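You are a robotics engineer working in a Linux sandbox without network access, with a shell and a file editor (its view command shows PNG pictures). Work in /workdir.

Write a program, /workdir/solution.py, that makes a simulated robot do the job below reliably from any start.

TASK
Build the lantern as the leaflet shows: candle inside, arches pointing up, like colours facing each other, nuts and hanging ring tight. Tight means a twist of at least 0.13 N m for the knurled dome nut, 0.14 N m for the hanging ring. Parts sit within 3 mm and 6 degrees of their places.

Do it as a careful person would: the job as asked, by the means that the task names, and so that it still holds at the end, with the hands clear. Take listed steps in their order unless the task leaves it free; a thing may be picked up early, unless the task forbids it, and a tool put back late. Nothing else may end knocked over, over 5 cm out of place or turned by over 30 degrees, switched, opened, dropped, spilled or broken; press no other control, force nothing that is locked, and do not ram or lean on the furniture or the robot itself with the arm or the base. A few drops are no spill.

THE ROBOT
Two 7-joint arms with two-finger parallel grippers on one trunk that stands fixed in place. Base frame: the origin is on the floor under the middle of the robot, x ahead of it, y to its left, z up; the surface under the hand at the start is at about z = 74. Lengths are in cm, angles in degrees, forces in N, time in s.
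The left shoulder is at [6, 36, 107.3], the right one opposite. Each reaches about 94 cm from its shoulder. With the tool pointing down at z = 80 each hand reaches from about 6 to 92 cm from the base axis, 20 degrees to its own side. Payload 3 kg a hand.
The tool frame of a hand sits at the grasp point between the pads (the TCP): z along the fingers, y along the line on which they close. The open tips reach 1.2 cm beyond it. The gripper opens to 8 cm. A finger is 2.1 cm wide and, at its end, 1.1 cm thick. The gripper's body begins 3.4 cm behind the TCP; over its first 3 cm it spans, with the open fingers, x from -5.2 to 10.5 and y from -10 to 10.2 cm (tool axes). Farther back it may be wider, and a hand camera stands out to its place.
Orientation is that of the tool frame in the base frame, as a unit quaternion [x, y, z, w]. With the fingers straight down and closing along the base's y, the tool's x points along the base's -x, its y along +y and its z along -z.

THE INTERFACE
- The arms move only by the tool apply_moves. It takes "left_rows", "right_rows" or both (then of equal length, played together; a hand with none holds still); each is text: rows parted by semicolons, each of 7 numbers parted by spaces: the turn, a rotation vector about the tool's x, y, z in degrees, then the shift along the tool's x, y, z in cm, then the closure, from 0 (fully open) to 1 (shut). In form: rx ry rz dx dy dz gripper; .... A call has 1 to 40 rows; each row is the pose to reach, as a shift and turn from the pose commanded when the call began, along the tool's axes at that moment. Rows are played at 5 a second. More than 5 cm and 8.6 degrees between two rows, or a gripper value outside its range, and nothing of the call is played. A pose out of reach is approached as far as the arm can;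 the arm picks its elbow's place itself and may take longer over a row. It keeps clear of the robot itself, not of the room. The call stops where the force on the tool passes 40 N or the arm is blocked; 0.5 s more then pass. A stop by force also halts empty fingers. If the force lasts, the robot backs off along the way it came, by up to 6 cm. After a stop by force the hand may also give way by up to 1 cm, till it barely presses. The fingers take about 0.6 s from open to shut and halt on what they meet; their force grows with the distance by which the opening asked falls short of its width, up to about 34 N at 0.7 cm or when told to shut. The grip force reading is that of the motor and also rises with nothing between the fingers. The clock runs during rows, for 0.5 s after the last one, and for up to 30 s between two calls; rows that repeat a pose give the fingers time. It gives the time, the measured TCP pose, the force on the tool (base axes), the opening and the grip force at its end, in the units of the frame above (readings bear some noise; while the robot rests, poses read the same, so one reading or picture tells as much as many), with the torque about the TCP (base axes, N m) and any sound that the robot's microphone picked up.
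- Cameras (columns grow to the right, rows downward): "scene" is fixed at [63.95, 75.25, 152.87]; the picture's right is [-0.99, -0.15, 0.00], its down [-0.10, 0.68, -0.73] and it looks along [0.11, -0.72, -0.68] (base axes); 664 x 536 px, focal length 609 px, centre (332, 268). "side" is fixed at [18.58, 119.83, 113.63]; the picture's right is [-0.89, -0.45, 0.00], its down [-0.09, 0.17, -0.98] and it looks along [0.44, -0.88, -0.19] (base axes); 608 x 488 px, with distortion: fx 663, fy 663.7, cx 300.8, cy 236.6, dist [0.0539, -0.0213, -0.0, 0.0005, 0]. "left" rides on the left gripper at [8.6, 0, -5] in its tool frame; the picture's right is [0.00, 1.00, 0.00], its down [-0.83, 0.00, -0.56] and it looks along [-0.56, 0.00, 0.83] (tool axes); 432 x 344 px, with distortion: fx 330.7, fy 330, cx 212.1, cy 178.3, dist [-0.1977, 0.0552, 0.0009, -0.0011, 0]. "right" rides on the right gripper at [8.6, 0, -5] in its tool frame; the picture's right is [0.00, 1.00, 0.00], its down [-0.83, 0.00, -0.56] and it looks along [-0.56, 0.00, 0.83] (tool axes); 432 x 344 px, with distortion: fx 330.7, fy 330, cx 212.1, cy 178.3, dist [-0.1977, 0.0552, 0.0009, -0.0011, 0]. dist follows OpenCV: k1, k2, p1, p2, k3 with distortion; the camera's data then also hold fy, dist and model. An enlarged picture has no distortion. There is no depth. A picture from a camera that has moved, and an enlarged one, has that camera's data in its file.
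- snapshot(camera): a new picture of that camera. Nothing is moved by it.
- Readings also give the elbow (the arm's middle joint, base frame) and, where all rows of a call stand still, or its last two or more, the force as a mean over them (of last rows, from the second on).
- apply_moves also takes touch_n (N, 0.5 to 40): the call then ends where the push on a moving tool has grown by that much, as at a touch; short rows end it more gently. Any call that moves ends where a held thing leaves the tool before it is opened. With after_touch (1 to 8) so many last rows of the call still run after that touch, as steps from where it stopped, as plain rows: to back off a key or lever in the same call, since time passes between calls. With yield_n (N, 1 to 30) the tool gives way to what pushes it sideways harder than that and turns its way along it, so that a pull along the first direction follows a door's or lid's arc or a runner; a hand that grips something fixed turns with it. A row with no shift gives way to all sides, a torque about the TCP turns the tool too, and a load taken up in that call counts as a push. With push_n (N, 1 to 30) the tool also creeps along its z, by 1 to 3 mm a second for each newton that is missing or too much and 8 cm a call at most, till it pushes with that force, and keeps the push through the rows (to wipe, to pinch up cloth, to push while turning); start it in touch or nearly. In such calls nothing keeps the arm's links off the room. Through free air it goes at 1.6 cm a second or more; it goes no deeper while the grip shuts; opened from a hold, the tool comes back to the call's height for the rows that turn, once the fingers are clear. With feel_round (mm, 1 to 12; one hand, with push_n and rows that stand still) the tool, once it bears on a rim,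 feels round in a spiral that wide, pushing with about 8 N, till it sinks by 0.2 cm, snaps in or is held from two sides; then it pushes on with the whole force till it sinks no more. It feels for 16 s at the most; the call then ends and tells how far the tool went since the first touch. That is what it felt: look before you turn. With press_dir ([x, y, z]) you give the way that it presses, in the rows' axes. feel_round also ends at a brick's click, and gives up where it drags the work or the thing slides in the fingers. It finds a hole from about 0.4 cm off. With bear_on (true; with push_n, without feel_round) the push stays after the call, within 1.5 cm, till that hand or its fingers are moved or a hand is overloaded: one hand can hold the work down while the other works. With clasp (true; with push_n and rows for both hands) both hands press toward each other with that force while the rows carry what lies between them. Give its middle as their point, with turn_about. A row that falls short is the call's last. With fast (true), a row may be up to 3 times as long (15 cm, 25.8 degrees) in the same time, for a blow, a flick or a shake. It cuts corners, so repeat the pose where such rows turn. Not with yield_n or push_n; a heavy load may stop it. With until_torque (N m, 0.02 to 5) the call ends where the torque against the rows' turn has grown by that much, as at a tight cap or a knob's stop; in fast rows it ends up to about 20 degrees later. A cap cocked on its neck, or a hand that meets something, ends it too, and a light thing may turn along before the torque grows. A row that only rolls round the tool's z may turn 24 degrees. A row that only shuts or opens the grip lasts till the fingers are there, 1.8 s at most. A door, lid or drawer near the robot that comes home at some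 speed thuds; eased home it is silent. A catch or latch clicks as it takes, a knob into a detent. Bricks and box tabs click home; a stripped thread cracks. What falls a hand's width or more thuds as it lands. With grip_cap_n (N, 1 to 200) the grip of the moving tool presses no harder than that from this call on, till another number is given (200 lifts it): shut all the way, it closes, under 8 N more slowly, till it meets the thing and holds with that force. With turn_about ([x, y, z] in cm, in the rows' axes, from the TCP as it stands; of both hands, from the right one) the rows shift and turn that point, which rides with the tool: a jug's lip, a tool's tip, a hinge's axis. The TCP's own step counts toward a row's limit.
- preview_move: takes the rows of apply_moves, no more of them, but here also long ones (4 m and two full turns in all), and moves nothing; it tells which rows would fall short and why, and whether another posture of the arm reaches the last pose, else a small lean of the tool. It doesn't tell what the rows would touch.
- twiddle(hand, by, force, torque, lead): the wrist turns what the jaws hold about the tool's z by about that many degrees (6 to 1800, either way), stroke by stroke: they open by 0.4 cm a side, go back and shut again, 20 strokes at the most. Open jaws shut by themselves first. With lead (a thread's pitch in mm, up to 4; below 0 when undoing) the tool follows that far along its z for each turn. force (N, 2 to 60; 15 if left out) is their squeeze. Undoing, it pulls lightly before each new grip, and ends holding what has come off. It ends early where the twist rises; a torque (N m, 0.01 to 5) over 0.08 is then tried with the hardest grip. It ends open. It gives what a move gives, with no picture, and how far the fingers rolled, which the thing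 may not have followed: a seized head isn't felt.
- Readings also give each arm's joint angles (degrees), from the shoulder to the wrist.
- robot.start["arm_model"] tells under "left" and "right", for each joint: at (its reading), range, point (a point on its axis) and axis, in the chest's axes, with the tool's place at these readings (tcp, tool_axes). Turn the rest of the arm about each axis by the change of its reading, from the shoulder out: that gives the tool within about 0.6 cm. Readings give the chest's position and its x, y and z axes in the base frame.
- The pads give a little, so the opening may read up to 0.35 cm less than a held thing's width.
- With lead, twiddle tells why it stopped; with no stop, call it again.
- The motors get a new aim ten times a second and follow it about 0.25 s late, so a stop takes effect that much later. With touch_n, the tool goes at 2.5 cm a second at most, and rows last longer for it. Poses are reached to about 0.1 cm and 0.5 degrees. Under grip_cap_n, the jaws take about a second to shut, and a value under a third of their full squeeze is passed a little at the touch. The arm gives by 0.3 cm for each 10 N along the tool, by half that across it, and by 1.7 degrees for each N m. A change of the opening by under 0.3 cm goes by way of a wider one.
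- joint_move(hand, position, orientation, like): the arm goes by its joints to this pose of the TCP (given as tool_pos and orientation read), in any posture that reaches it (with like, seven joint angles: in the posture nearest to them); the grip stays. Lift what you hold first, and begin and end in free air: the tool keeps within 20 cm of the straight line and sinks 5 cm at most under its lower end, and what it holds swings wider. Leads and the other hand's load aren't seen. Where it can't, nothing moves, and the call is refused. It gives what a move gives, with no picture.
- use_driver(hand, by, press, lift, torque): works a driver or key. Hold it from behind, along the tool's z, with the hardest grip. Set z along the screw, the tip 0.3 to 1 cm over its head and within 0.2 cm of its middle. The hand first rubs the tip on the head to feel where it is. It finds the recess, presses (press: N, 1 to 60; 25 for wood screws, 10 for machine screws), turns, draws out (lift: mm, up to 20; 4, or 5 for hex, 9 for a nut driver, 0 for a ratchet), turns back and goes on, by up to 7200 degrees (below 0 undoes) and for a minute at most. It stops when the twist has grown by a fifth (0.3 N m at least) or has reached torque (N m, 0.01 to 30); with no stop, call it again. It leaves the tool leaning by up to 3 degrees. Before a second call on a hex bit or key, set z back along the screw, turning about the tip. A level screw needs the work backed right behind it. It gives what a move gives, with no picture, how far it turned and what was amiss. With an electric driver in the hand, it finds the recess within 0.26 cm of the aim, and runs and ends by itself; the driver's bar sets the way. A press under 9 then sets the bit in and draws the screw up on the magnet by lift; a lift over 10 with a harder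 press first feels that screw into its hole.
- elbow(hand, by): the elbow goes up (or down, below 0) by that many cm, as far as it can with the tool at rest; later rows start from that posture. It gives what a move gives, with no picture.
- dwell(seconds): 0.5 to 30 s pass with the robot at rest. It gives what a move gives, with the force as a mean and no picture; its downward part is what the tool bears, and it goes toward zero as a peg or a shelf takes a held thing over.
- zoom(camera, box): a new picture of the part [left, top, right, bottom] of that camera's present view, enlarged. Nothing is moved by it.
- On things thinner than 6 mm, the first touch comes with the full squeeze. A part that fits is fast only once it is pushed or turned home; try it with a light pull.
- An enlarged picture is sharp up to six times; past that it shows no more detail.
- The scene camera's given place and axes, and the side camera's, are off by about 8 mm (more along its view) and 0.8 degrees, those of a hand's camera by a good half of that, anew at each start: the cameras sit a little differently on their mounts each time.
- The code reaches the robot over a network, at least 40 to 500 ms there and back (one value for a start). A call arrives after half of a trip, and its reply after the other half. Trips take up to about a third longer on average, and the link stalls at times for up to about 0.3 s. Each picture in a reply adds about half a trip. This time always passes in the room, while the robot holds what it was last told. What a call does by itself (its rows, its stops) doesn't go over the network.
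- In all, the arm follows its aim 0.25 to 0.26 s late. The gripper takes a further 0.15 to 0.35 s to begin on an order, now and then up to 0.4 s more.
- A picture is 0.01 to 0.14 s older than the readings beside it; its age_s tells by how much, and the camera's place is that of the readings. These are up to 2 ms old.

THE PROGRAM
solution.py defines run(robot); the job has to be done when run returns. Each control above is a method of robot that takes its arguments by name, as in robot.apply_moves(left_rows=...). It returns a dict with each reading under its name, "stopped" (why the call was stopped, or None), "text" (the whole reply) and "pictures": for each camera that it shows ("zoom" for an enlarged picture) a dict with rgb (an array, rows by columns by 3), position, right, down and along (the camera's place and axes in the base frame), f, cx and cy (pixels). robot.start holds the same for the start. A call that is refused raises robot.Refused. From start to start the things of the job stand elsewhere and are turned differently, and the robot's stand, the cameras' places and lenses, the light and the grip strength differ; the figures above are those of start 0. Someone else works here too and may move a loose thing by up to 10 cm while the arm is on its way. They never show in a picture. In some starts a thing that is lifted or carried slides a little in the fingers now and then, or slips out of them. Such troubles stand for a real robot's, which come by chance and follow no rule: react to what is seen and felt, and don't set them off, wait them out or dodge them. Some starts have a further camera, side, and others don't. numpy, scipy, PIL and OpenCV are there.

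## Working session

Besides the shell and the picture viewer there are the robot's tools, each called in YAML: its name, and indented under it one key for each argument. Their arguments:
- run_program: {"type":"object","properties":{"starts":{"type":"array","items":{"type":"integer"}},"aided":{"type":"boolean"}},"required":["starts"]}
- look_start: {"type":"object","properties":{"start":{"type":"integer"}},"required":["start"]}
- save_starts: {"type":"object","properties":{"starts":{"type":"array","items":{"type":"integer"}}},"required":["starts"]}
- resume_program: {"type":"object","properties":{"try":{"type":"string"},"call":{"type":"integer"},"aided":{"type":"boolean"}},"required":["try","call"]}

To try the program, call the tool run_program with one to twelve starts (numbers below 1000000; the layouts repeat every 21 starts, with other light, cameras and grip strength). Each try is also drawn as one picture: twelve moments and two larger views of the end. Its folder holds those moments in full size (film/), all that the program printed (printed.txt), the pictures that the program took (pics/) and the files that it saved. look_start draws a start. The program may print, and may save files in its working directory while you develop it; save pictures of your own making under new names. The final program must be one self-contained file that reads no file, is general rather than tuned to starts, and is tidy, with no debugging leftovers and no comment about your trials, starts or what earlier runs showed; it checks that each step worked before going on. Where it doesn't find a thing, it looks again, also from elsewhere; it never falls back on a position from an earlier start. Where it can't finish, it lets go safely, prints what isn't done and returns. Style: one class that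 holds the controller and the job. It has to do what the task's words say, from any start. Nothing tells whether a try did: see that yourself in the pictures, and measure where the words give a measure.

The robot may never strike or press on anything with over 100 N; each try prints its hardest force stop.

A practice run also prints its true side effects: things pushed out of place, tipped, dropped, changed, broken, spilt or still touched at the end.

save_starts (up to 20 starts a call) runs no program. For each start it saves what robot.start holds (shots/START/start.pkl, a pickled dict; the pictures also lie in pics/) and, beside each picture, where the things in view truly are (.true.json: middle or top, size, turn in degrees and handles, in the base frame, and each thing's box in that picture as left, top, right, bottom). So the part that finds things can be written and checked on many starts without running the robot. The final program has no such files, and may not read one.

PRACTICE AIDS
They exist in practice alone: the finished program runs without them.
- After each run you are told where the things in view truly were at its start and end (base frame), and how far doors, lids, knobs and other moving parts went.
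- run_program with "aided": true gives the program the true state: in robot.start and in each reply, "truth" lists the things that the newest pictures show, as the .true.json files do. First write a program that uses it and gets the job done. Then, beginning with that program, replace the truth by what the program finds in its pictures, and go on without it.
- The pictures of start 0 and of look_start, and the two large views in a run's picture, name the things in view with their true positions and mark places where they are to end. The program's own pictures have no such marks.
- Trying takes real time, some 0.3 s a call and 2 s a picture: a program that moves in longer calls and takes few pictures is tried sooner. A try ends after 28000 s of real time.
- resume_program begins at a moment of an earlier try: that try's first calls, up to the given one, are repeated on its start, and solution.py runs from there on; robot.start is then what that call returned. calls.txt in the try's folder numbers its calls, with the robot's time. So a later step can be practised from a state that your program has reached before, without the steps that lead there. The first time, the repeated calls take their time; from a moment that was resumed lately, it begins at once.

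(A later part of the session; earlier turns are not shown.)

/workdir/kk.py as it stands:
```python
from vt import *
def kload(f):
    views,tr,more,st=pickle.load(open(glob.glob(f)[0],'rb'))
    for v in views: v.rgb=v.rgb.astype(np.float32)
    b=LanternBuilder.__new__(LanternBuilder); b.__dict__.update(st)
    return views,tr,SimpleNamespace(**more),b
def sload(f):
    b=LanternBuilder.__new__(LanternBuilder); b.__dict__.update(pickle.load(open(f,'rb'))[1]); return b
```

```bash
cd /workdir; cat src/f_*.py src/h_*.py
```

```text
# ---------------------------------------------------------------- the controller and the job

CAMERA, SIGHT = np.array([8.6, 0, -5]), np.array([-0.5615, 0, 0.8275])  # in the tool's axes
CAMERA_AXES = np.c_[[0, 1, 0], np.cross(SIGHT, [0, 1, 0]), SIGHT]
PAD_EDGES = np.vstack([line([0.883, side * y0, z0], [0.883, side * y1, z1], count) @ DOWN
                       for side in (1, -1) for y0, z0, y1, z1, count in (
                           (4.928, 0.9, 4.937, -0.3, 14), (4.3, 1.05, 4.85, 1.05, 5),
                           (4.3, -0.455, 4.79, -0.455, 5))])  # of the open fingers
LEANS = (0, 7, 14, 21, 28, 34, 40, 46)
FITTER = {"pillar": ["right"], "panel": ["left"], "nut": ["right"]}  # else either hand
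SEAT = {"cup": PLATE, "candle": PLATE + 0.25, "roof": PLATE + PILLAR, "nut": 12.5, "ring": 16.2}
DEEPEST = 9.2  # the least height of the tool between the rods
SURE = 0.53  # the score at which the search for a lost thing ends
TIGHT = {"nut": 0.13, "ring": 0.14}  # N m


class LanternBuilder:
    """Any step that goes wrong raises RuntimeError; `insist` then finds what is lost and retries."""

    def __init__(self, robot):
        self.robot = robot
        self.troubles = (RuntimeError, ValueError, robot.Refused)
        self.now = dict(robot.start)
        self.aim = {hand: self.measured(hand) for hand in SIDE}
        self.jaw = {hand: 8.0 for hand in SIDE}
        self.mount = {hand: np.zeros(7) for hand in SIDE}
        self.eye = {}  # where each hand's camera is said to be, from the hand
        self.hand = "right"  # the hand at work
        self.held = None  # the thing in it; its pose is relative to the tool
        self.surveyor = None  # the hand that last measured the lantern
        self.leaflet = np.zeros((0, 7))
        self.base = thing_of("base")
        self.holder = {"pillar": thing_of("pillar board", parts=self.full_holder("pillar")),
                       "panel": thing_of("panel rack", parts=self.full_holder("panel"))}
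        self.loose = []  # the things that stand or lie about
        self.spoilt = []  # the grasps that have failed
        self.lost = [self.base, thing_of("roof"), *self.holder.values()]
        self.lost += [thing_of(kind) for kind in ("cup", "candle", *["nut"] * 4, "ring")]

    @staticmethod
    def full_holder(kind):
        if kind == "pillar":
            return [thing_of(kind, make_pose((x, 0), 1.4)) for x in PEGS]
        return [thing_of(kind, make_pose((0, y), 0.8)) for y in SLOTS]

    def lose(self, thing, how="is not where it was"):
        if thing is self.held:
            thing.pose, self.held = self.foot(), None
        if thing in self.loose:
            self.loose.remove(thing)
        self.lost.append(thing)
        raise RuntimeError("the %s %s" % (thing.kind, how))

    def doubt(self, thing, how):
        """Ends a step such that the thing is looked at anew, unless it is in its rack."""
        if thing in self.loose:
            self.lose(thing, how)
        raise RuntimeError("the %s %s" % (thing.kind, how))

    # ------------------------------------------------------------ moving

    def measured(self, hand=None):
        hand = hand or self.hand
        matrix = np.eye(4)
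        matrix[:3, 3] = self.now[hand + "_tool_pos"]
        matrix[:3, :3] = Rotation.from_quat(self.now[hand + "_orientation"]).as_matrix() @ DOWN
        roll = SIDE[hand] * self.now[hand + "_joint angles"][6]
        return pose_of(matrix, azimuth(hand, matrix[:3, 3]) + roll)

    def foot(self):
        return compose(self.measured(), self.held.pose)

    def gripping(self):
        return self.now[self.hand + "_width"] > 0.1

    def play(self, steps, **options):
        """Plays (pose, opening) steps. Tells whether the hand got through them unstopped."""
        hand, start = self.hand, self.aim[self.hand]
        axes = attitude(start) @ DOWN
        rows = [[*Rotation.from_matrix(axes.T @ attitude(pose) @ DOWN).as_rotvec(degrees=True),
                 *(axes.T @ (pose[:3] - start[:3])), 1 - jaw / 8] for pose, jaw in steps]
        text = "; ".join(" ".join("%.4f" % value for value in row) for row in rows)
        self.now.update(self.robot.apply_moves(**{hand + "_rows": text}, **options))
        through = not self.now["stopped"] and "out of reach" not in self.now["text"]
        self.jaw[hand] = steps[-1][1]
        self.aim[hand] = steps[-1][0].copy() if through and "push_n" not in options else self.measured()
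        if self.held and (not self.gripping() or "left the tool" in self.now["text"]):
            self.lose(self.held, "slipped out of the fingers")
        return through

    def move(self, *poses, jaw=None, step=4.5, rest=0, **options):
        jaw = self.jaw[self.hand] if jaw is None else jaw
        path = [self.aim[self.hand]]
        for end in poses:
            start = path[-1]
            turn = norm(end[3:] - start[3:]) * (1 + max(norm(start[4:]), norm(end[4:])) / 200)
            count = max(1, norm(end[:3] - start[:3]) / step, turn / 8.3)
            path += list(np.linspace(start, end, int(np.ceil(count)) + 1)[1:])
        steps = [(pose, jaw) for pose in path[1:] + path[-1:] * rest]
        size = 40 if np.ptp([pose[3] for pose in path]) < 170 else 20
        return all(self.play(steps[k:k + size], **options) for k in range(0, len(steps), size))

    def lower(self, z, step=0.5, touch=4):
        """Goes straight down to a height. Tells whether it got there without touching."""
        return self.move(at_height(self.aim[self.hand], z), step=step, touch_n=touch)

    def downward(self):
        """The way down, in the tool's axes."""
        return list((attitude(self.aim[self.hand]) @ DOWN).T @ [0, 0, -1])

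    def set_jaw(self, jaw, squeeze=200):
        self.play([(self.aim[self.hand], jaw)] * 2, grip_cap_n=squeeze)

    def safe_height(self, *poses):
        """A height of the tool at which hand and load pass over everything."""
        hang = 0
        for pose in poses:
            balls = arm_balls(self.hand, pose, 0)
            hang = max(hang, pose[2] - (balls[:, 2] - balls[:, 3]).min())
            if self.held:
                load = to_room(hull(self.held.kind), compose(pose, self.held.pose))
                hang = max(hang, pose[2] - load[:, 2].min() + 0.3)
        tops = [blocks_of(thing)[:, 6].max() for thing in (self.base, *self.loose)]
        return max(TABLE + ROD_TIP, *tops) + hang + 1.3

    def rise(self):
        start = self.aim[self.hand]
        if start[2] < self.safe_height(start) - 0.1:
            if not self.move(at_height(start, self.safe_height(start)), step=3):
                raise RuntimeError("the hand was stopped on its way up")

    def travel(self, pose, jaw=None, roughly=False):
        """Goes up, across, and down to a pose in free air; if roughly, as near as the arm gets."""
        start = self.aim[self.hand]
        height = self.safe_height(*np.linspace(start, pose, 4))
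        path = [at_height(end, height) for end in (start, pose) if end[2] < height - 0.1]
        through = self.move(*path, pose, jaw=jaw, step=3 if self.held else 4.5, rest=3)
        if not through and (self.now["stopped"] or not roughly):
            raise RuntimeError("the hand was stopped on its way")

    def use(self, hand):
        """Makes a hand the one at work, once the other is out of its way or it is itself unwound."""
        if hand != self.hand or self.swivel() > 50:
            self.park()
            self.hand = hand

    def park(self):
        """Takes the hand aside, and there brings the elbow back up if it has swung out."""
        hand = self.hand
        self.travel(make_pose((66, 50 * SIDE[hand]), 106), None if self.held else 8, roughly=True)
        if self.swivel() > 20:
            self.now.update(self.robot.joint_move(
                hand=hand, position=self.now[hand + "_tool_pos"], orientation=self.now[hand + "_orientation"],
                like=self.robot.start[hand + "_joint angles"]))
            self.aim[hand] = self.measured()

    def swivel(self):
        return abs(self.now[self.hand + "_joint angles"][2])

    def settle(self, pose):
        """Takes out what the arm misses a pose by, as seen at the foot of what it holds."""
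        foot = self.held.pose if self.held else np.zeros(6)
        for turn in range(5):
            actual = self.measured()
            miss = (compose(pose, foot) - compose(actual, foot))[:3]
            askew = norm(pose[3:] - actual[3:]) > 0.5 and turn < 2
            if norm(miss[:2]) < 0.03 and abs(miss[2]) < 0.08 and not askew:
                break
            self.aim[self.hand] = actual if askew else pose - np.r_[miss, 0, 0, 0]
            self.move(pose, rest=1)
        self.aim[self.hand] = pose.copy()

    # ------------------------------------------------------------ picking up and putting down

    def placing(self, hand, thing, offset, jaw, target, blocks=None):
        """The best of the like-looking poses of a target for a thing held at `offset`, or None.
        Less room is asked once it is held, since a grip is never quite as planned."""
        kind, blocks = thing.kind, self.blocks() if blocks is None else blocks
        slack = 0.3 * bool(self.held)
        in_lantern = norm(target[:2] - self.base.pose[:2]) < 7
        turns = np.arange(0, 360, KINDS[kind].period or 15)
        if fallen(target) and kind == "nut":  # both fingers at the same height, or as it lay
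            level = heading(target[4:]) - heading(attitude(offset)[1]) - target[3] + 90
            turns = [level, level + 180, 0] if lying(target) else [level, level + 180]
        elif fallen(target):
            turns = [0]
        elif in_lantern and not KINDS[kind].period:
            turns = offset[3] + np.arange(0, 360, 180 if kind == "nut" else 90)
        options = []
        for turn in turns if abs(norm(offset[4:]) - norm(target[4:])) < 54 else []:
            pose = target + [0, 0, 0, turn, 0, 0]
            tool = tool_for(hand, pose, offset)
            if norm(tool[4:]) < 54 and lowest_tip(tool, 0) > TABLE - 0.1 - slack and usable(hand, tool):
                room = 2 if in_lantern and kind not in FLAT else clearance(hand, tool, jaw, blocks)
                if room > (0.4 if fallen(target) else 0.7) - slack:
                    options.append((grasp_of(hand, tool, pose, jaw, room, 0).cost, pose))
        return min(options, key=lambda option: option[0])[1] if options else None

    def failures(self, grasp):
        """How often a grasp much like this one has failed."""
        return sum(other.hand == grasp.hand and (abs(other.tool - grasp.tool) < (2, 2, 2, 25, 10, 10)).all()
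                   for other in self.spoilt)

    def plan(self, thing, targets, hands, leans):
        """A grasp with which a thing gets to one of the targets, and that target; or None.
        A fallen thing other than a nut is set upright by way of the other hand."""
        blocks, kind, righting = self.blocks(thing), thing.kind, fallen(thing.pose) and not lying(targets[0])
        if not fallen(thing.pose):
            options = sorted(grasps(kind, thing.pose, hands, blocks, leans), key=self.failures)[:12]
        else:
            options = fallen_grasps(thing, hands, blocks)
        if astray(thing) and not righting and kind not in FLAT:
            options += rough_holds(thing, hands, blocks)
        for grasp in sorted(options, key=self.failures):
            grasp.passed = righting and kind != "nut" and rights(kind, grasp)
            for target in targets:
                if grasp.passed or self.placing(
                        grasp.hand, thing, grasp.offset, grasp.jaw, target, blocks) is not None:
                    return grasp, target
        return None

    def pick(self, thing, targets, hands, leans):
        """Looks at a thing from close by, grips it, and lifts it clear of all others. Gives the
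        target that it can be brought to, or None if it is better left for now."""
        plan = self.plan(thing, targets, hands, leans)
        if plan and thing in self.loose:
            self.use(plan[0].hand)
            self.locate(thing, plan[0].tool[3])
            plan = self.plan(thing, targets, [self.hand], leans)
        if not plan:
            return None
        grasp, target = plan
        if not self.grip(thing, grasp):
            self.rise()
            self.spoilt.append(grasp)
            self.doubt(thing, "was not gripped")
        offset = grasp.offset.copy()
        if not fallen(thing.pose):
            offset = relative(self.measured(), thing.pose)
            offset[[1, 5]] = 0  # the fingers centre it and set it square
            if thing.kind in ("pillar", "panel", "ring"):
                offset[3] -= wrap(offset[3], 90)
        for holder in self.holder.values():
            holder.parts = [part for part in holder.parts
                            if norm(compose(holder.pose, part.pose)[:3] - thing.pose[:3]) > 1.5]
        if thing in self.loose:
            self.loose.remove(thing)
        self.held, thing.home, thing.pose, thing.jaw = thing, thing.pose, offset, grasp.jaw
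        self.rise()
        if grasp.passed:
            self.hand_over()
        return target

    def grip(self, thing, grasp):
        """Comes down on a thing and shuts the fingers. Tells whether they hold it."""
        tool = grasp.tool
        near = backed(tool, APPROACH) if fallen(thing.pose) else at_height(tool, tool[2] + 3)
        above = at_height(near, max(near[2], self.safe_height(near)))
        self.travel(above, jaw=grasp.jaw)
        if norm(tool[4:]) > 15 and self.swivel() > 20:
            self.park()  # so that the forearm takes the room that was planned for it
            self.travel(above, jaw=grasp.jaw)
        if self.aim[self.hand][2] > near[2] + 0.5 and not self.lower(near[2], step=2):
            return False
        self.settle(at_height(near, self.aim[self.hand][2]))
        low = lowest_tip(tool, grasp.jaw) < TABLE + 0.15
        end = at_height(tool, tool[2] + 0.5 * low)
        if not self.move(end, step=0.5, touch_n=4):
            return False
        self.settle(end)
        if low:
            self.lower(tool[2] - 0.4, 0.05, 2)
            self.move(at_height(tool, self.measured()[2] + 0.05))
            grasp.offset = relative(self.measured(), compose(tool, grasp.offset))
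        self.set_jaw(0, KINDS[thing.kind].squeeze)
        width = self.now[self.hand + "_width"]
        least = 0.1 if thing.kind == "ring" or fallen(thing.pose) else max(0.1, grasp.jaw - 2.7)
        if least < width < grasp.jaw - 0.4:
            return True
        self.set_jaw(grasp.jaw)
        return False

    def hand_over(self):
        """Passes the held thing to the other hand, which takes it by its top."""
        giver, taker, thing = self.hand, OTHER[self.hand], self.held
        poses = meeting(giver, thing.kind, thing.pose, thing.jaw)
        if not poses:
            raise RuntimeError("the %s cannot be passed on" % thing.kind)
        self.travel(poses[0])
< truncated lines 291-345 >
... not None:
                self.lower(self.hover(spot, 1.2, False)[2] - 0.8, 0.1, 2.5)
                self.loose.append(thing)
                self.let_go()
                if not lying(spot):
                    thing.pose = make_pose(thing.pose, TABLE, thing.pose[3])
                return
        raise RuntimeError("there is no room to put the %s down" % thing.kind)

    # ------------------------------------------------------------ making room

    def blocks_later(self, thing, base, built):
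        """What will stand round a thing once the base is at a pose, bare or built upon."""
        first = [kind for kind in ("cup", "candle") if kind != thing.kind and thing.kind != "cup"]
        others = [other for other in self.loose if other is not thing and other.kind not in first]
        lantern = [post(base, 8.2, 14.5), post(base, 1.5, STUD_TIP)] if built else [
            blocks_of(thing_of("base"), base) + [0, 0, 0, 0, 0, 0.6, 0]]
        return np.vstack([self.leaflet] + lantern
                         + [blocks_of(other) for other in [*self.holder.values(), *others]])

    def handy(self, thing, pose, base, spare):
        """Whether a thing at a pose can be gripped from straight above when it is needed."""
        blocks = self.blocks_later(thing, base, thing.kind not in ("cup", "candle"))
        blocks[:, 5] += spare / 8
        return not fallen(pose) and any(
            all(grasps(thing.kind, pose + np.r_[out * along(azimuth(hand, pose)), 0, 0, 0, 0],
                       [hand], blocks, [0]) for out in (spare, 0))
            for hand in self.fitters(thing.kind, base))

    def spots(self, thing, base, keep_free):
        """Free places on the table, the nearest first; for a held thing those in its hand's reach."""
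        places = grid(np.arange(61, 80, 2.0), np.arange(-44, 45, 2.0), TABLE)
        blocks = np.vstack([self.blocks(thing), keep_free, post(base, 11, 0)])
        places = places[gaps(places, blocks).min(1) > extent(thing) + 3]
        if self.held:
            places = places[norm(places - shoulder(self.hand), axis=1) < 88 + norm(self.held.pose[4:]) / 3]
        return [make_pose(place, TABLE, heading(place[:2] - base[:2]) + turn)
                for place in sorted(places, key=lambda place: norm(place[:2] - thing.pose[:2]))
                for turn in ((0, 30, -30, 60, -60, 90) if thing.kind == "ring" else (0,))]

    def open_ground(self, thing, turns):
        """Poses like that of a fallen thing, but turned and in the open; the best first."""
        middle, blocks = middle_of(thing, thing.pose), self.blocks(thing)
        own = relative(make_pose(middle, to_room(hull(thing.kind), thing.pose)[:, 2].min()), thing.pose)
        places = grid(np.arange(60, 81, 2.0), np.arange(-50, 51, 2.0), TABLE)
        room = gaps(places, blocks).min(1)
        cost = norm(places - middle, axis=1) / 3 - np.minimum(room, 12) + np.maximum(places[:, 0] - 68, 0) / 2
        for place, turn in product(places[cost.argsort()][room[cost.argsort()] > 4], turns):
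            yield compose(make_pose(place, TABLE, turn), own)

    def grips_at(self, thing, pose):
        """The ways to grip a fallen thing once it lies at about that pose."""
        return fallen_grasps(thing_of(thing.kind, pose), SIDE, self.blocks(thing) + [0, 0, 0, 0, 0, 0.7, 0])

    def resting_places(self, thing, base, keep_free=np.zeros((0, 7))):
        """Lists of poses in which to put a thing down, the best list first: upright; for a nut
        on its rim, from where it rights itself, or on its side if it is on its dome; for a fallen
        thing lying so that it can be righted."""
        free, errors = self.spots(thing, base, keep_free), (8, -8) if thing.kind == "ring" else (0,)
        spots = list(islice((spot for spot in free if all(
            self.handy(thing, spot + [0, 0, 0, error, 0, 0], base, 3) for error in errors)), 60))
        yield spots
        if thing.kind == "nut":
            for lean in (20, 80) if on_dome(thing.kind, thing.pose) else (20,):
                yield [np.r_[spot[:3], 0, 0, 0] + resting(thing, lean, turn)
                       for spot in spots[::3] for turn in range(0, 360, 30)]
        if lying(thing.pose):
            poses = self.open_ground(thing, np.array([0, 50, -50, 120, -120]) - heading(thing.pose[4:]))
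            poses = (pose for pose in islice(poses, 0, 240, 3) if on_dome(thing.kind, pose)
                     or any(rights(thing.kind, grasp) for grasp in self.grips_at(thing, pose)))
            for _ in range(4):
                yield list(islice(poses, 4))
        elif self.held:
            hands = self.fitters(thing.kind, base)
            yield sorted(free, key=lambda spot: max(norm(spot[:3] - shoulder(hand)) for hand in hands))

    def relocate(self, thing, base, keep_free=np.zeros((0, 7))):
        """Moves a loose thing to where it is handy, or else a step towards that."""
        grippable = thing.kind not in FLAT or not fallen(thing.pose) or self.movable(thing)
        for targets in self.resting_places(thing, base, keep_free) if grippable else []:
            if targets and self.plan(thing, targets, SIDE, LEANS):
                spot = self.pick(thing, targets, SIDE, LEANS)
                if spot is not None:
                    self.set_aside([spot] + targets)
                return
        last_resort = self.slide if thing.kind in FLAT and fallen(thing.pose) else self.shift_lantern
        if not last_resort(thing):
            self.doubt(thing, "cannot be brought within easy reach")

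    def slides(self, thing):
        """Free ways to slide a flat thing into the open: the hold on it, and where it gets to."""
        blocks, holds = self.blocks(thing), rough_holds(thing, SIDE, self.blocks(thing))
        body = to_room(hull(thing.kind), thing.pose)[::5]
        least = min(0.4, gaps(body, blocks).min() - 0.1)
        for goal in self.open_ground(thing, [0]) if holds else []:
            way = (goal - thing.pose) * [1, 1, 0, 0, 0, 0]
            shifts = np.linspace(0, way, int(norm(way) / 1.5) + 2)[1:]
            if norm(way) > 1.5 and all(gaps(body + shift[:3], blocks).min() > least for shift in shifts):
                for hold in holds[::max(1, len(holds) // 60)]:
                    if usable(hold.hand, hold.tool + way) and all(
                            clearance(hold.hand, hold.tool + shift, 0, blocks) > 0.4 for shift in shifts):
                        yield hold, way, goal
                        break

    def slide(self, thing):
        """Presses on a flat thing that cannot be gripped, and slides it to where it can."""
        best = None
        for hold, way, goal in islice(self.slides(thing), 40):
            options = self.grips_at(thing, goal)
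            worth = bool(options) + any(rights(thing.kind, grasp) for grasp in options)
            if best is None or worth > best[0]:
                best = worth, hold, way, goal
            if worth == 2:
                break
        if best is None:
            return False
        _, hold, way, goal = best
        self.use(hold.hand)
        self.travel(at_height(hold.tool, self.safe_height(hold.tool)), jaw=0)
        if self.lower(hold.tool[2] + 1.2, 2) and not self.lower(hold.tool[2] - 0.8, 0.1, 2):
            self.move(self.aim[self.hand] + way, step=0.6, push_n=4, press_dir=self.downward())
            thing.pose = goal
        self.rise()
        self.locate(thing, hold.tool[3])
        return True

    def movable(self, thing, base=None):
        """Whether there is any grip on a thing, now or with the base at another pose."""
        blocks = self.blocks(thing) if base is None else self.blocks_later(thing, base, self.fitted("roof"))
        if astray(thing) and thing.kind not in FLAT and rough_holds(thing, SIDE, blocks):
            return True
        if fallen(thing.pose):
            return bool(fallen_grasps(thing, SIDE, blocks))
        return any(grasps(thing.kind, thing.pose, SIDE, blocks, [lean]) for lean in LEANS)

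    @staticmethod
    def within_reach(base, spare=1.0, hands=SIDE):
        """Whether the right hand gets above all rods, and the hands above the middle."""
        rods = [compose(base, make_pose(rod, 0))[:2] for rod in RODS]
        return (base[0] > 62.4 + spare
                and all(norm(rod - shoulder("right")[:2]) < 78.4 - spare for rod in rods)
                and all(norm(base[:2] - shoulder(hand)[:2]) < 74.4 - spare for hand in hands))

    def fitters(self, kind, base):
        """The hands that can bring a kind of thing to its seat."""
        return FITTER.get(kind, SIDE if self.within_reach(base, -1) else ["right"])

    def drags(self):
        """Ways to pull the base by one rod: the rod, its way, and the base's poses on that way.
        The base swings in behind the rod like a trailer."""
        for rod, slant in product(RODS, range(-45, 46, 15)):
            start = compose(self.base.pose, make_pose(rod, 0))
            way = along(self.base.pose[3] + heading(rod) + slant)
            poses, behind = [self.base.pose], slant
            for length in range(1, 22):
                behind -= 0.4 * np.degrees(np.sin(np.radians(behind)) / norm(rod))
                yaw = self.base.pose[3] + slant - behind
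                end = start[:2] + length * way
                poses = poses + [make_pose(end - norm(rod) * along(yaw + heading(rod)), TABLE, yaw)]
                if length % 2 and poses[-1][0] > 62 and norm(end - shoulder("right")[:2]) < 78:
                    yield rod, length * way, poses

    def choose_drag(self, suits):
        """The drag to a pose that suits for which the least has to be moved, and what that is."""
        fixed = np.vstack([self.leaflet] + [blocks_of(holder) for holder in self.holder.values()])
        free = np.array([self.movable(thing) for thing in self.loose], bool)
        options = []
        for rod, way, poses in self.drags():
            swept = np.vstack([blocks_of(thing_of("base"), pose)[:1] for pose in poses[2:] or poses])
            first = np.array([gaps(thing.pose[None], swept).min() < extent(thing) + 1.3
                              for thing in self.loose], bool)
            near = sum(norm(thing.pose[:2] - poses[-1][:2]) < 14 for thing in self.loose)
            if gaps(poses[-1][None], fixed).min() > 10.5 and all(free | ~first):
                options.append((len(poses) + 8 * sum(first) + 4 * near, rod, way, poses[-1], swept, first))
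        best = None
        suiting = (option for option in sorted(options, key=lambda option: option[0]) if suits(option[3]))
        for _, (cost, rod, way, final, swept, first) in zip(range(25), suiting):
            first = first | [not self.movable(thing, final) for thing in self.loose]
            stuck = sum(first & ~free)
            if best is None or stuck < best[0]:
                best = stuck, rod, way, final, swept, [
                    thing for thing, early in zip(self.loose, first & free) if early]
            if not stuck:
                break
        if best is None:
            raise RuntimeError("there is no room to move the base")
        return best[1:]

    def haul(self, handle, way, lift, final):
        """Takes the lantern a way across the table by a rod or by its roof, barely lifted."""
        self.use("right")
        before = self.base.pose
        self.measure_lantern()
        if norm(self.base.pose[:2] - before[:2]) > 1:
            raise RuntimeError("the base has been moved")
        handle = thing_of(handle.kind, compose(self.base.pose, handle.pose))
        options = grasps(handle.kind, handle.pose, ["right"], self.blocks(handle), LEANS[:4])
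        if not (options and self.grip(handle, options[0])):
            raise RuntimeError("the base was not gripped")
        lifted = options[0].tool + [0, 0, lift, 0, 0, 0]
        self.move(lifted, step=0.2)
        self.move(lifted + np.r_[way, 0, 0, 0, 0], step=0.4, touch_n=15)
        self.move(at_height(self.aim[self.hand], lifted[2] - lift), step=0.2)
        self.set_jaw(opening(handle.kind))
        self.base.pose = final
        self.rise()
        self.measure_lantern()

    def pull_base(self, suits):
        rod, way, final, swept, early = self.choose_drag(suits)
        for thing in early:
            before = thing.pose
            self.relocate(thing, final, swept)
            if norm(thing.pose[:2] - before[:2]) < 1:
                raise RuntimeError("the %s is still in the way" % thing.kind)
        self.haul(thing_of("rod", make_pose(rod, 0)), way, 0.2, final)

    def shift_lantern(self, thing):
        """Once nuts hold its roof, takes the lantern out of the way to a thing that has fallen
        near it. Tells whether there was a place for it."""
        if len(self.fitted("nut")) < 2 or self.movable(thing):
            return False
        pose, blocks = self.base.pose, self.blocks(self.base)
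        edge = to_room(oblong(5.76, 5.76, 0, 24, 0)[:, 0], pose)
        least = np.minimum(gaps(edge, blocks).min(0) - 0.08, 0.6)

        def cost(way):
            return norm(way) / 10 + sum(max(0, 17 - norm(other.pose[:2] - pose[:2] - way[:2]))
                                        for other in self.loose)

        ways = (way for way in sorted(grid(np.arange(-12, 13, 2.0), np.arange(-27, 28, 3.0), 0), key=cost)
                if self.within_reach(pose + np.r_[way, 0, 0, 0], 0.5, ["right"])
                and all((gaps(edge + shift, blocks) > least).all() for shift in np.linspace(0, way, 40)))
        for way in islice(ways, 40):
            final = pose + np.r_[way, 0, 0, 0]
            if self.movable(thing, final):
                self.haul(self.fitted("roof")[0], way[:2], 0.5, final)
                return True
        return False

    def place_base(self):
        """Pulls the base to where both hands reach it from straight above."""
        for _ in range(3):
            if not self.within_reach(self.base.pose, 0):
                self.pull_base(self.within_reach)
        if not self.within_reach(self.base.pose, 0):
            raise RuntimeError("the base stays out of reach")

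    def make_handy(self):
        """Moves nuts and ring that would be hard to get at once the lantern stands."""
        moved = []
        while True:
            if self.held:
                self.set_aside()
            self.place_base()
            home = self.base.pose
            awkward = [thing for thing in self.loose if thing.kind in ("nut", "ring")
                       and moved.count(thing) < 3 and not self.handy(thing, thing.pose, home, 0.8)]
            if not awkward:
                return
            thing = max(awkward, key=lambda thing: (self.movable(thing), thing.kind == "ring"))
            if not self.movable(thing):
                self.pull_base(lambda pose: self.movable(thing, pose + [0.5, 0.8, 0, 0, 0, 0])
                               and self.movable(thing, pose + [0.5, -0.8, 0, 0, 0, 0]))
            self.relocate(thing, home)
            moved.append(thing)
```

```bash
cd /workdir; grep -n -m5 -i "mean" runs/005_start0/printed.txt | cut -c1-600; ls runs | tail -12; cat runs/035_start108/printed.txt; cat sheet.py; cat pp.py
```

```text
9:left_mean force: [-0.01, 0.09, 0.03]
18:right_mean force: [-0.31, 0.14, 0.08]
034_start0
034_start11
034_start17
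034_start7
035_start106
035_start108
035_start109
035_start110
035_start111
035_start113
035_start115
035_start125
Trouble: the cup slipped out of the fingers.
Trouble: the panel slipped out of the fingers.
Trouble: the panel is not where it was.
Trouble: the panel is not where it was.
Trouble: the panel is not where it was.
Trouble: the panel is not where it was.
Trouble: the panel is not where it was.
Trouble: the panel is not where it was.
Trouble: the panel is not where it was.
Trouble: the panel is not where it was.
Trouble: the panel is not where it was.
Not done: fit a red panel, fit a green panel, fit a green panel, put the roof on, tighten a nut, tighten a nut, tighten a nut, tighten a nut, tighten the ring.
from pp import *
d=glob.glob('runs/'+sys.argv[1]+'*')[0]; a,b=int(sys.argv[2]),int(sys.argv[3]); cols=int(sys.argv[4]) if len(sys.argv)>4 else 6
pm=picmap(d); T={int(l.split()[0]):l.split()[1] for l in open(d+'/calls.txt')}
ims=[]; w=1560//cols; h=int(w*.8)
for c in sorted(pm):
    if a<=c<=b:
        im=cv2.resize(cv2.imread(pm[c]+'.png'),(w,h),interpolation=cv2.INTER_AREA); cv2.putText(im,'%d %ss'%(c,T[c]),(3,15),0,.5,(0,255,255),1); ims.append(im)
while len(ims)%cols: ims.append(ims[0]*0)
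cv2.imwrite('v.jpg',np.vstack([np.hstack(ims[k:k+cols]) for k in range(0,len(ims),cols)])); print(len(ims))
from kk import *
import re
def picmap(d):
    calls=[int(l.split()[0]) for l in open(d+'/calls.txt') if l.strip().endswith('zoom')]
    pics=sorted(glob.glob(d+'/pics/*_zoom.json'),key=lambda f:int(f.split('/')[-1].split('_')[0]))
    return dict(zip(calls,[p[:-5] for p in pics]))
def nums(s): return np.array([float(x) for x in s.split()])
```

```bash
cd /workdir; awk '{print $1,$2,$3}' runs/035_start108/calls.txt | sed -n '330,561p' | awk '{printf "%s:%s:%s  ", $1,$2,substr($3,1,4)} END{print ""}'; python3 sheet.py 035_start108 330 420 5; ls runs/035_start108 runs/035_start108/film
```

```text
330:638.6:s  331:639.6:s  332:642.9:s  333:649.0:s  334:651.7:s  335:653.1:s  336:654.3:s  337:656.3:s  338:656.5:s  339:660.0:s  340:660.1:s  341:664.7:s  342:664.9:s  343:668.6:s  344:668.7:s  345:672.2:s  346:673.5:s  347:674.5:s  348:675.6:s  349:676.6:s  350:677.6:s  351:678.7:s  352:680.5:s  353:681.6:s  354:683.2:s  355:684.9:s  356:688.1:s  357:688.3:s  358:689.4:s  359:690.4:s  360:691.4:s  361:692.5:s  362:693.5:s  363:694.6:s  364:695.6:s  365:698.9:s  366:704.9:s  367:706.9:s  368:708.2:s  369:709.2:s  370:711.1:s  371:711.2:s  372:714.8:s  373:714.9:s  374:719.8:s  375:723.5:s  376:723.6:s  377:727.1:s  378:727.3:s  379:731.4:s  380:731.5:s  381:735.9:s  382:737.7:s  383:738.8:s  384:739.8:s  385:740.9:s  386:741.9:s  387:742.9:s  388:744.8:s  389:745.8:s  390:746.9:s  391:747.9:s  392:749.2:s  393:751.0:s  394:754.6:s  395:754.8:s  396:755.8:s  397:757.4:s  398:758.4:s  399:759.5:s  400:760.5:s  401:761.6:s  402:764.8:s  403:770.3:s  404:772.7:s  405:774.0:s  406:775.0:s  407:776.9:s  408:777.0:s  409:780.6:s  410:780.7:s  411:785.5:s  412:785.6:s  413:789.8:s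  414:791.6:s  415:792.6:s  416:793.7:s  417:794.7:s  418:796.6:s  419:797.6:s  420:798.9:s  421:800.9:s  422:802.3:s  423:805.0:s  424:805.1:s  425:809.3:s  426:809.4:s  427:813.8:s  428:813.9:s  429:827.7:s  430:832.5:s  431:835.2:s  432:841.5:s  433:843.1:s  434:846.4:s  435:846.5:s  436:849.8:s  437:850.0:s  438:856.6:s  439:856.7:s  440:860.9:s  441:861.0:s  442:865.1:s  443:865.3:s  444:879.5:s  445:884.2:s  446:886.9:s  447:893.0:s  448:894.6:s  449:897.9:s  450:898.0:s  451:901.4:s  452:901.5:s  453:908.6:s  454:908.7:s  455:912.9:s  456:913.1:s  457:917.2:s  458:917.3:s  459:931.1:s  460:935.8:s  461:939.0:s  462:945.0:s  463:946.7:s  464:949.9:s  465:950.0:s  466:953.4:s  467:953.5:s  468:960.2:s  469:960.4:s  470:964.5:s  471:964.7:s  472:968.8:s  473:968.9:s  474:982.8:s  475:987.5:s  476:990.1:s  477:996.0:s  478:997.7:s  479:1001.0:s  480:1001.1:s  481:1004.5:s  482:1004.6:s  483:1011.2:s  484:1011.3:s  485:1015.5:s  486:1015.6:s  487:1019.7:s  488:1019.9:s  489:1033.7:s  490:1038.3:s  491:1041.2:s  492:1047.1:s  493:1048.7:s  494:1052.0:s  495:1052.1:s  496:1055.5:s  497:1055.6:s  498:1060.4:s  499:1063.4:s  500:1066.2:s  501:1066.4:s  502:1070.5:s  503:1070.7:s  504:1074.8:s  505:1074.9:s  506:1088.6:s  507:1093.3:s  508:1096.3:s  509:1102.0:s  510:1103.7:s  511:1106.9:s  512:1107.1:s  513:1110.4:s  514:1110.5:s  515:1116.8:s  516:1117.0:s  517:1121.1:s  518:1121.2:s  519:1125.3:s  520:1125.5:s  521:1139.2:s  522:1143.9:s  523:1147.1:s  524:1152.7:s  525:1154.4:s  526:1157.6:s  527:1157.8:s  528:1161.1:s  529:1161.2:s  530:1167.6:s  531:1167.7:s  532:1171.8:s  533:1172.0:s  534:1176.1:s  535:1176.2:s  536:1191.2:s  537:1195.8:s  538:1198.7:s  539:1204.1:s  540:1205.8:s  541:1209.1:s  542:1209.4:s  543:1212.8:s  544:1212.9:s  545:1219.2:s  546:1219.3:s  547:1223.5:s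  548:1223.6:s  549:1227.7:s  550:1227.8:s  551:1242.0:s  552:1246.6:s  553:1249.4:s  554:1254.9:s  555:1256.5:s  556:1259.8:s  557:1260.0:s  558:1263.3:s  559:1263.4:s  560:1268.2:s  561:1271.2:s  
15
runs/035_start108:
calls.txt
film
film.png
pics
printed.txt
solution.py

runs/035_start108/film:
00_0s.png
01_44s.png
02_92s.png
03_140s.png
04_206s.png
05_291s.png
06_406s.png
07_559s.png
08_775s.png
09_931s.png
10_1093s.png
11_1271s.png
```

```bash
cd /workdir; python3 sheet.py 035_start108 405 470 4
```

```text
20
```

View /workdir/v.jpg

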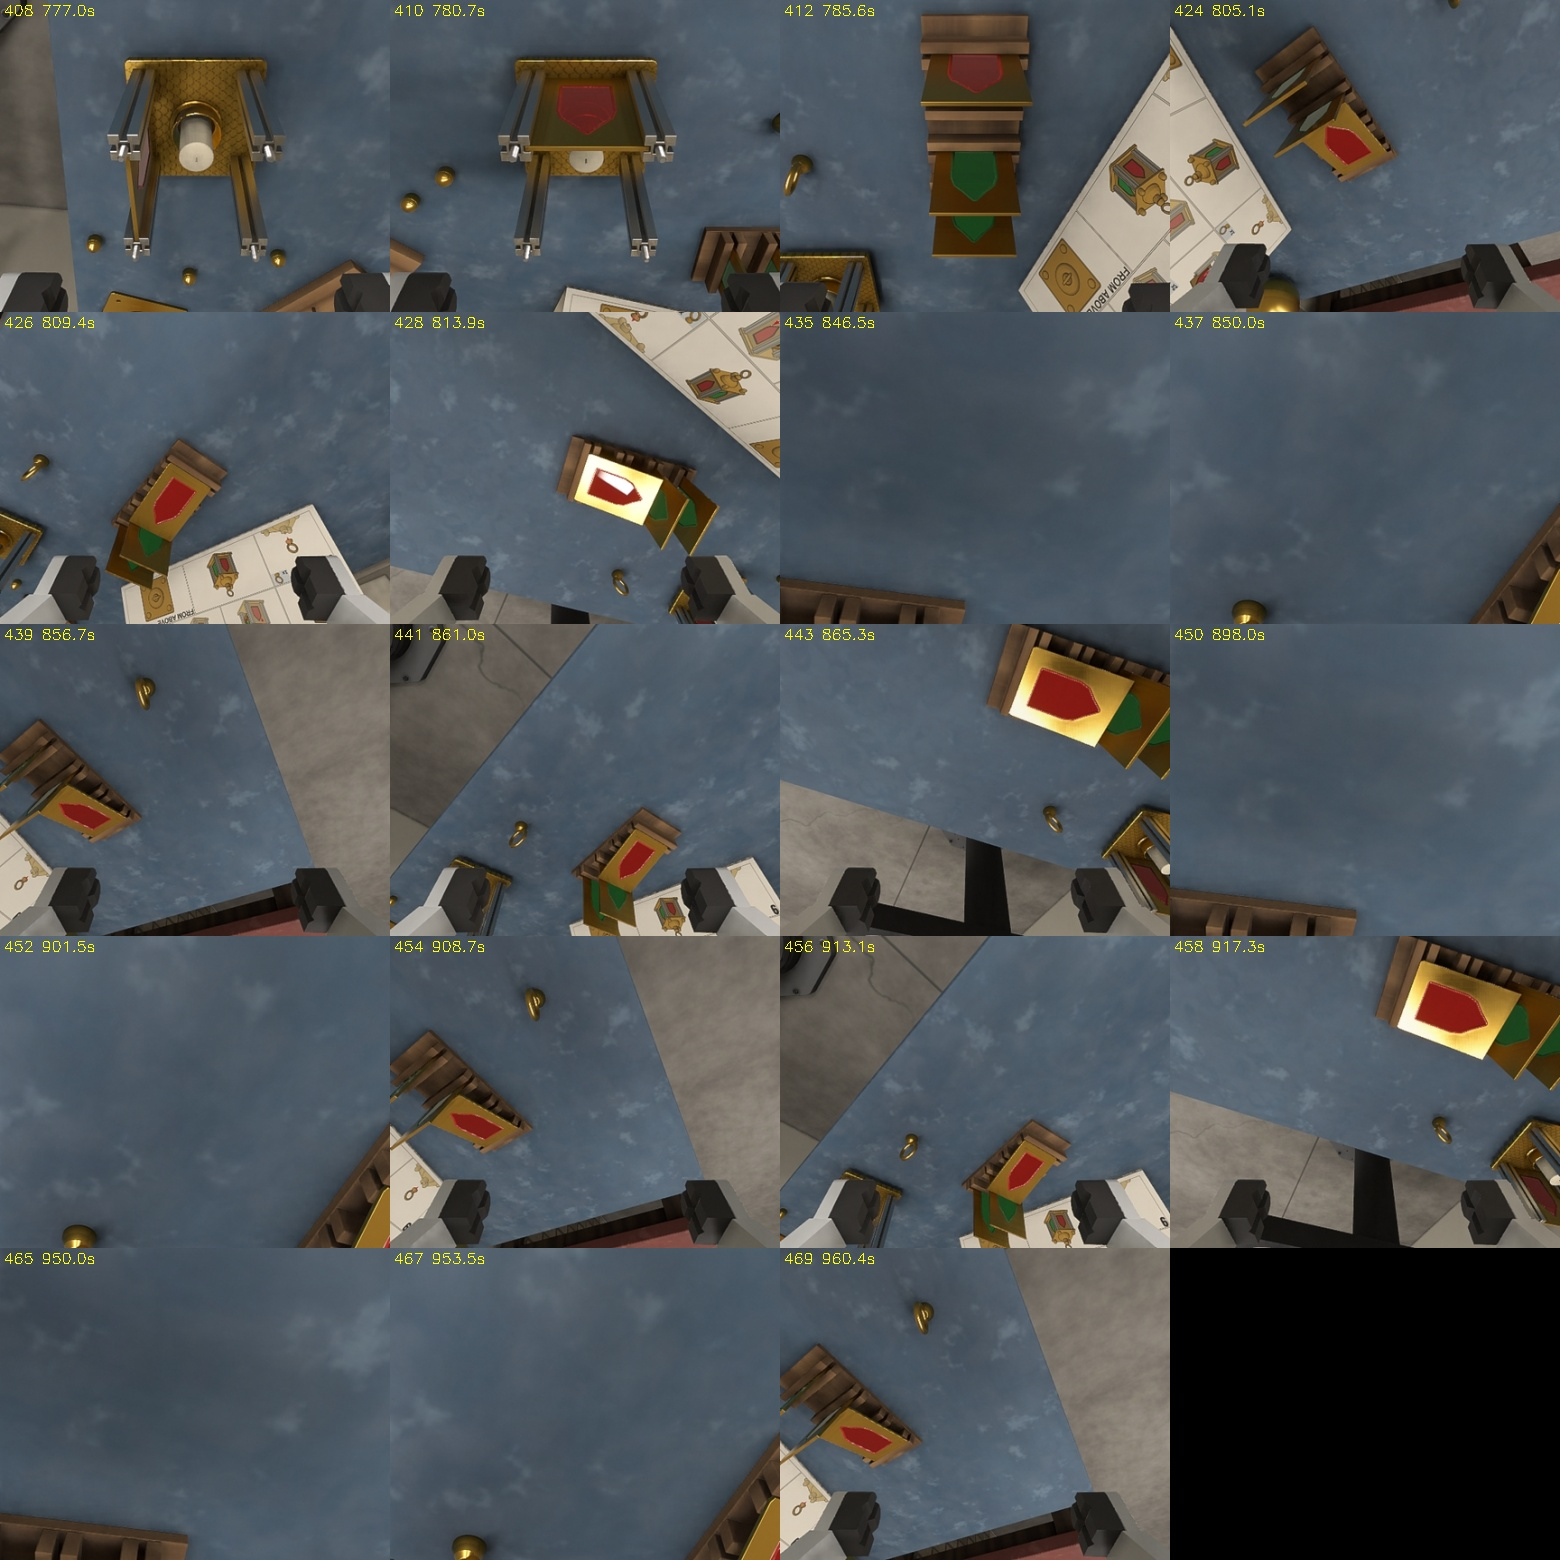

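```bash
cd /workdir; cat vt.py; cat kk.py; cat t42.py; cat src/c_*.py
```

```text
import json,glob,sys,pickle,time
exec(''.join(open(f).read() for f in sorted(glob.glob('src/*.py'))))
np.set_printoptions(precision=2,suppress=True,linewidth=170)
def load(name,mount=None,whole=False):
    j=json.load(open(name+'.json'))
    return SimpleNamespace(rgb=cv2.imread(name+'.png')[:,:,::-1].astype(np.float32),eye=np.array(j['position']),axes=Rotation.from_matrix(np.array([j['right'],j['down'],j['along']]).T).as_matrix(),f=j['f'],centre=np.array([j['cx'],j['cy']]),mount=np.array(j.get('mount',np.zeros(7))) if mount is None else mount,j=j,fields={},whole=whole,up=np.array([0,0,1]),others=[])
def truth(n):
    seen={}
    for f in glob.glob('shots/%d/pics/*.true.json'%n):
        j=json.load(open(f)); j=j if isinstance(j,list) else j.get('things',j)
        for t in j: seen[(t['name'],tuple(t['centre']))]=t
    return list(seen.values())
def draw(view,things,sc=1.0):
    im=cv2.resize(view.rgb[:,:,::-1].astype(np.uint8),None,fx=sc,fy=sc,interpolation=cv2.INTER_CUBIC)
    for t in things:
        for p in (project(view,placed(seen_outline(view,t,t.pose),t.pose)[:,0])+.5)*sc-.5:
            if abs(p).max()<1e4: cv2.circle(im,(int(round(p[0])),int(round(p[1]))),1 if sc>1.2 else 0,(255,0,255),-1)
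    return im
from vt import *
def kload(f):
    views,tr,more,st=pickle.load(open(glob.glob(f)[0],'rb'))
    for v in views: v.rgb=v.rgb.astype(np.float32)
    b=LanternBuilder.__new__(LanternBuilder); b.__dict__.update(st)
    return views,tr,SimpleNamespace(**more),b
def sload(f):
    b=LanternBuilder.__new__(LanternBuilder); b.__dict__.update(pickle.load(open(f,'rb'))[1]); return b
from kk import *
for f in sys.argv[1:]:
    views,tr,m,b=kload(f)
    if not hasattr(b,'spoilt'): b.spoilt=[]
    t0=time.process_time()
    thing=[t for t in b.lost if t.kind==m.thing.kind][0] if b.lost else m.thing
    for v in views: v.others=b.things(thing)
    pose,score=b.recognise(views,thing,m.point)
    mid=middle_of(thing,pose) if pose is not None else None
    N=dict(base='lantern base', roof='roof', cup='cup', candle='candle', ring='ring', nut='nut', pillar='grooved', panel='glazed')
    c=[t for t in tr if N.get(thing.kind,'??') in t['name']]
    d=min([norm(np.array(t['centre'])-mid) for t in c],default=-1) if mid is not None else -1
    print(f.split('/',1)[1],pose,'%.2f'%score,'err %.2f'%d,'was',None if m.pose is None else m.pose[:3],'cpu %.0f'%(time.process_time()-t0),flush=True)
# ---------------------------------------------------------------- finding things in pictures
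# A view holds a picture and its camera. A mount is the error of a hand camera's given place:
# a shift and a turn in its own axes, and a change of height.

def camera_of(view, mount=None):
    mount = view.mount if mount is None else mount
    eye = view.eye + view.axes @ mount[:3] + view.up * mount[6]
    return eye, view.axes @ cv2.Rodrigues(np.radians(mount[3:6]))[0]


def project(view, points, mount=None):
    eye, axes = camera_of(view, mount)
    local = (points - eye) @ axes
    return local[..., :2] / np.maximum(local[..., 2:], 1.0) * view.f + view.centre


def in_picture(view, pixels):
    return ((pixels > 3) & (pixels < np.array(view.rgb.shape[1::-1]) - 4)).all(-1)


def sample(image, pixels):
    pixels = pixels.astype(np.float32)
    return cv2.remap(image, pixels[..., 0], pixels[..., 1], cv2.INTER_LINEAR,
                     borderMode=cv2.BORDER_REPLICATE)


def pixels_per_cm(view, point):
    return view.f / norm(point[:3] - view.eye)


def seen_outline(view, thing, pose):
    """The edges of a thing at a pose that neither it nor the view's other things hide."""
    eye = camera_of(view)[0]
    edges = outline(thing, to_own(eye, pose), view.whole)
    for other in view.others:
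        points = to_own(to_room(edges[:, 0], pose), other.pose)
        edges = edges[unhidden(points, to_own(eye, other.pose), solids(other))]
    return edges


def grid(xs, ys, z):
    return np.stack(np.meshgrid(xs, ys, [z], indexing="ij"), -1).reshape(-1, 3)


def edge_field(view, blur):
    """Per pixel the gradient's direction, doubled and at most 1 long, and a 1 for being there."""
    if blur not in view.fields:
        smooth = cv2.GaussianBlur(view.rgb, (0, 0), blur)
        gradient = cv2.Sobel(smooth, -1, 1, 0) + 1j * cv2.Sobel(smooth, -1, 0, 1)
        field = (gradient ** 2).sum(2) / ((abs(gradient) ** 2).sum(2) + (110 / (blur + 1)) ** 2)
        view.fields[blur] = np.dstack([field.real, field.imag, np.ones(field.shape)]).astype("f4")
    return view.fields[blur]


def scan(views, thing, places, poses, step, stride=1):
    """How well the pictures' edges suit a thing in each of the poses from each of the places."""
    middle = places.mean(0)
    total, count = np.zeros((2, len(poses), len(places)), "f4")
    for view in views:
        field = edge_field(view, max(0.5, round(1.2 * step * pixels_per_cm(view, middle)) / 2))
        eye, axes = camera_of(view)
        shifts = ((places - middle) @ axes).astype("f4").T[:, :, None]
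        for k, pose in enumerate(poses + np.r_[middle, 0, 0, 0]):
            edges = outline(thing, to_own(eye, pose), view.whole)[::stride]
            points, tangents = placed(edges, pose).transpose(1, 0, 2)
            way = np.diff(project(view, np.stack([points, points + 0.01 * tangents])), axis=0)[0] @ [1, 1j]
            across = -way / (way.conj() + 1e-12)
            x, y, z = shifts + ((points - eye) @ axes).astype("f4").T[:, None]
            scale, (cx, cy) = float(view.f) / np.maximum(z, 1), view.centre.astype("f4")
            values = cv2.remap(field, x * scale + cx, y * scale + cy, cv2.INTER_LINEAR)
            total[k] += values[..., 0] @ across.real + values[..., 1] @ across.imag
            count[k] += values[..., 2].sum(1)
    return total / np.maximum(count, 0.7 * len(points) * max(1, len(views) - 1))


def upright(yaws):
    return np.array([make_pose((0, 0), 0, yaw) for yaw in yaws])


def trace(view, edges, reach, mount=None):
    """Looks across each edge for the picture's own: where it is, its normal, whether found."""
    pixels = project(view, edges[:, 0], mount)
    way = project(view, edges[:, 0] + 0.01 * edges[:, 1], mount) - pixels
    way /= norm(way, axis=1, keepdims=True) + 1e-12
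    normal = way[:, ::-1] * [-1, 1]
    steps = np.arange(-reach - 2, reach + 2.01, 0.5)
    across = pixels[:, None] + steps[:, None] * normal[:, None]
    profile = np.mean([sample(view.rgb, across + k * way[:, None]) for k in range(-2, 3)], 0)
    slope = norm(gaussian_filter1d(profile, 1.4, axis=1, order=1), axis=2)
    peaks = (slope >= np.roll(slope, 1, 1)) & (slope >= np.roll(slope, -1, 1)) & (abs(steps) <= reach)
    weight = slope * peaks * np.exp(-0.5 * (steps / reach) ** 2)
    best = np.clip(weight.argmax(1), 1, len(steps) - 2)
    before, top, after = (slope[np.arange(len(best)), best + k] for k in (-1, 0, 1))
    shift = steps[best] + 0.25 * (before - after) / np.minimum(before - 2 * top + after, -1e-6)
    found = (weight.max(1) > 1.2) & in_picture(view, pixels)
    return pixels + shift[:, None] * normal, normal, found


def fit(views, thing, guess, spread, reach=0.25, landmarks=()):
    """Moves the outline onto the pictures' edges. `spread` is how far each value of the pose may
    be off. With landmarks, pairs of a view and known edges, the camera's mount is fitted too.
    Gives the pose, the share of the outline that was found, and the mount."""
    spread = np.r_[spread, np.array([0.3, 0.3, 1.0, 0.4, 0.4, 0.4, 0.15]) * bool(landmarks)]
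    free = spread > 0
    prior = np.r_[guess, views[0].mount]
    state = prior.copy()
    pose, mount = state[:6], state[6:] if landmarks else None

    def misfit(values):
        state[free] = prior[free] + values * spread[free]
        return np.concatenate([
            ((project(view, to_room(edges[:, 0], place), mount) - pixels) * normal).sum(1)[found]
            for (view, edges, place), (pixels, normal, found) in zip(outlines, traces)])

    def softened(values):
        errors = misfit(values) / softness
        return np.r_[softness * np.sign(errors) * np.sqrt(np.log1p(errors ** 2)), 2 * values]

    values = np.zeros(free.sum())
    for share in (1.0, 0.7, 0.45, 0.3, 0.2, 0.1):
        outlines = [(view, seen_outline(view, thing, pose), pose) for view in views]
        outlines = [entry for entry in outlines if len(entry[1])]
        if not outlines:
            return pose, 0.0, mount
        outlines += [(view, edges, np.zeros(6)) for view, edges in landmarks]
        scale = max(pixels_per_cm(view, middle_of(thing, pose)) for view in views)
        pixels = max(2.0, round(share * reach * scale), round(8 * share) * bool(landmarks))
        traces = [trace(view, placed(edges, place), pixels, mount) for view, edges, place in outlines]
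        softness = max(pixels / 6, 0.35)
        values = least_squares(softened, values, ftol=1e-4, max_nfev=20).x
        errors = misfit(values)
    shown = sum(in_picture(view, project(view, to_room(edges[:, 0], place))).sum()
                for view, edges, place in outlines)
    least = 0.4 * sum(len(outline(thing, to_own(view.eye, pose), view.whole)) for view in views)
    return pose, (abs(errors) < max(1.0, 0.03 * scale)).sum() / max(shown, least), mount


def search(views, thing, pose, radius, turn):
    """Looks for a thing round a pose. Gives the pose found and the share of its outline seen."""
    spread = [1, 1, 0.3 * (len(views) == 2), 10 * bool(turn), 0, 0]
    unmoved = fit(views, thing, pose, spread, 0.2)[:2]
    for step in (0.3, 0.08):
        steps = np.arange(-radius, radius + step, step)
        places = pose[:3] + grid(steps, steps, 0)
        pitch = min(turn, 45 * step / extent(thing))
        yaws = pose[3] + (np.arange(-turn, turn + pitch, pitch) if turn else np.zeros(1))
        scores = scan(views, thing, places, upright(yaws), step)
        yaw, place = np.unravel_index(scores.argmax(), scores.shape)
        pose = make_pose(places[place], pose[2], yaws[yaw])
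        radius, turn = 0.4, min(turn, 1.5 * pitch)
    return max(unmoved, fit(views, thing, pose, spread, 0.2)[:2], key=lambda result: result[1])


def refine(views, thing, guess, reach):
    """As `fit`, for a thing that may have fallen over."""
    turn = 10 * bool(KINDS[thing.kind].period)
    if fallen(guess):
        guess, seen, _ = fit(views, thing, guess, [1, 1, 0.5, turn, 10, 10], reach)
        if fallen(guess):
            return guess, seen
    return fit(views, thing, make_pose(guess, guess[2], guess[3]), [1, 1, 0.2, turn, 0, 0], reach)[:2]


def weigh(views, thing, guess, reach):
    """As `refine`, with a score that clutter earns less easily: edges must run the right way."""
    pose, seen = refine(views, thing, guess, reach)
    return pose, (seen + scan(views, thing, pose[None, :3], pose[None] * [0, 0, 0, 1, 1, 1], 0.06).item()) / 2


def likely_poses(views, thing, places, poses, step, count):
    """Poses, unlike each other, in which a thing at one of the places would suit the pictures."""
    patches = np.unique((places - places.min(0, initial=999)) // 22, axis=0, return_inverse=True)[1].ravel()
    options, ends, chosen = [], [], []
    for patch in set(patches):
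        inside = places[patches == patch]
        for part in np.array_split(inside, 1 + len(inside) // 30000):  # as many as OpenCV takes
            scores = scan(views, thing, part, poses, step, 1 + 3 * (len(poses) > 200))
            options += zip(scores.max(1), poses + np.c_[part[scores.argmax(1)], 0 * poses[:, 3:]])
    marks = np.array([[0, 0, 0], [0, 0, height_of(thing)], [extent(thing), 0, 0]])
    for _, pose in sorted(options, key=lambda option: -option[0]):
        own = to_room(marks[:2 + bool(KINDS[thing.kind].period)], pose)
        if all(norm(own - other) > 5 * step for other in ends):
            ends.append(own)
            chosen.append(pose)
        if len(chosen) == count:
            break
    return chosen
```

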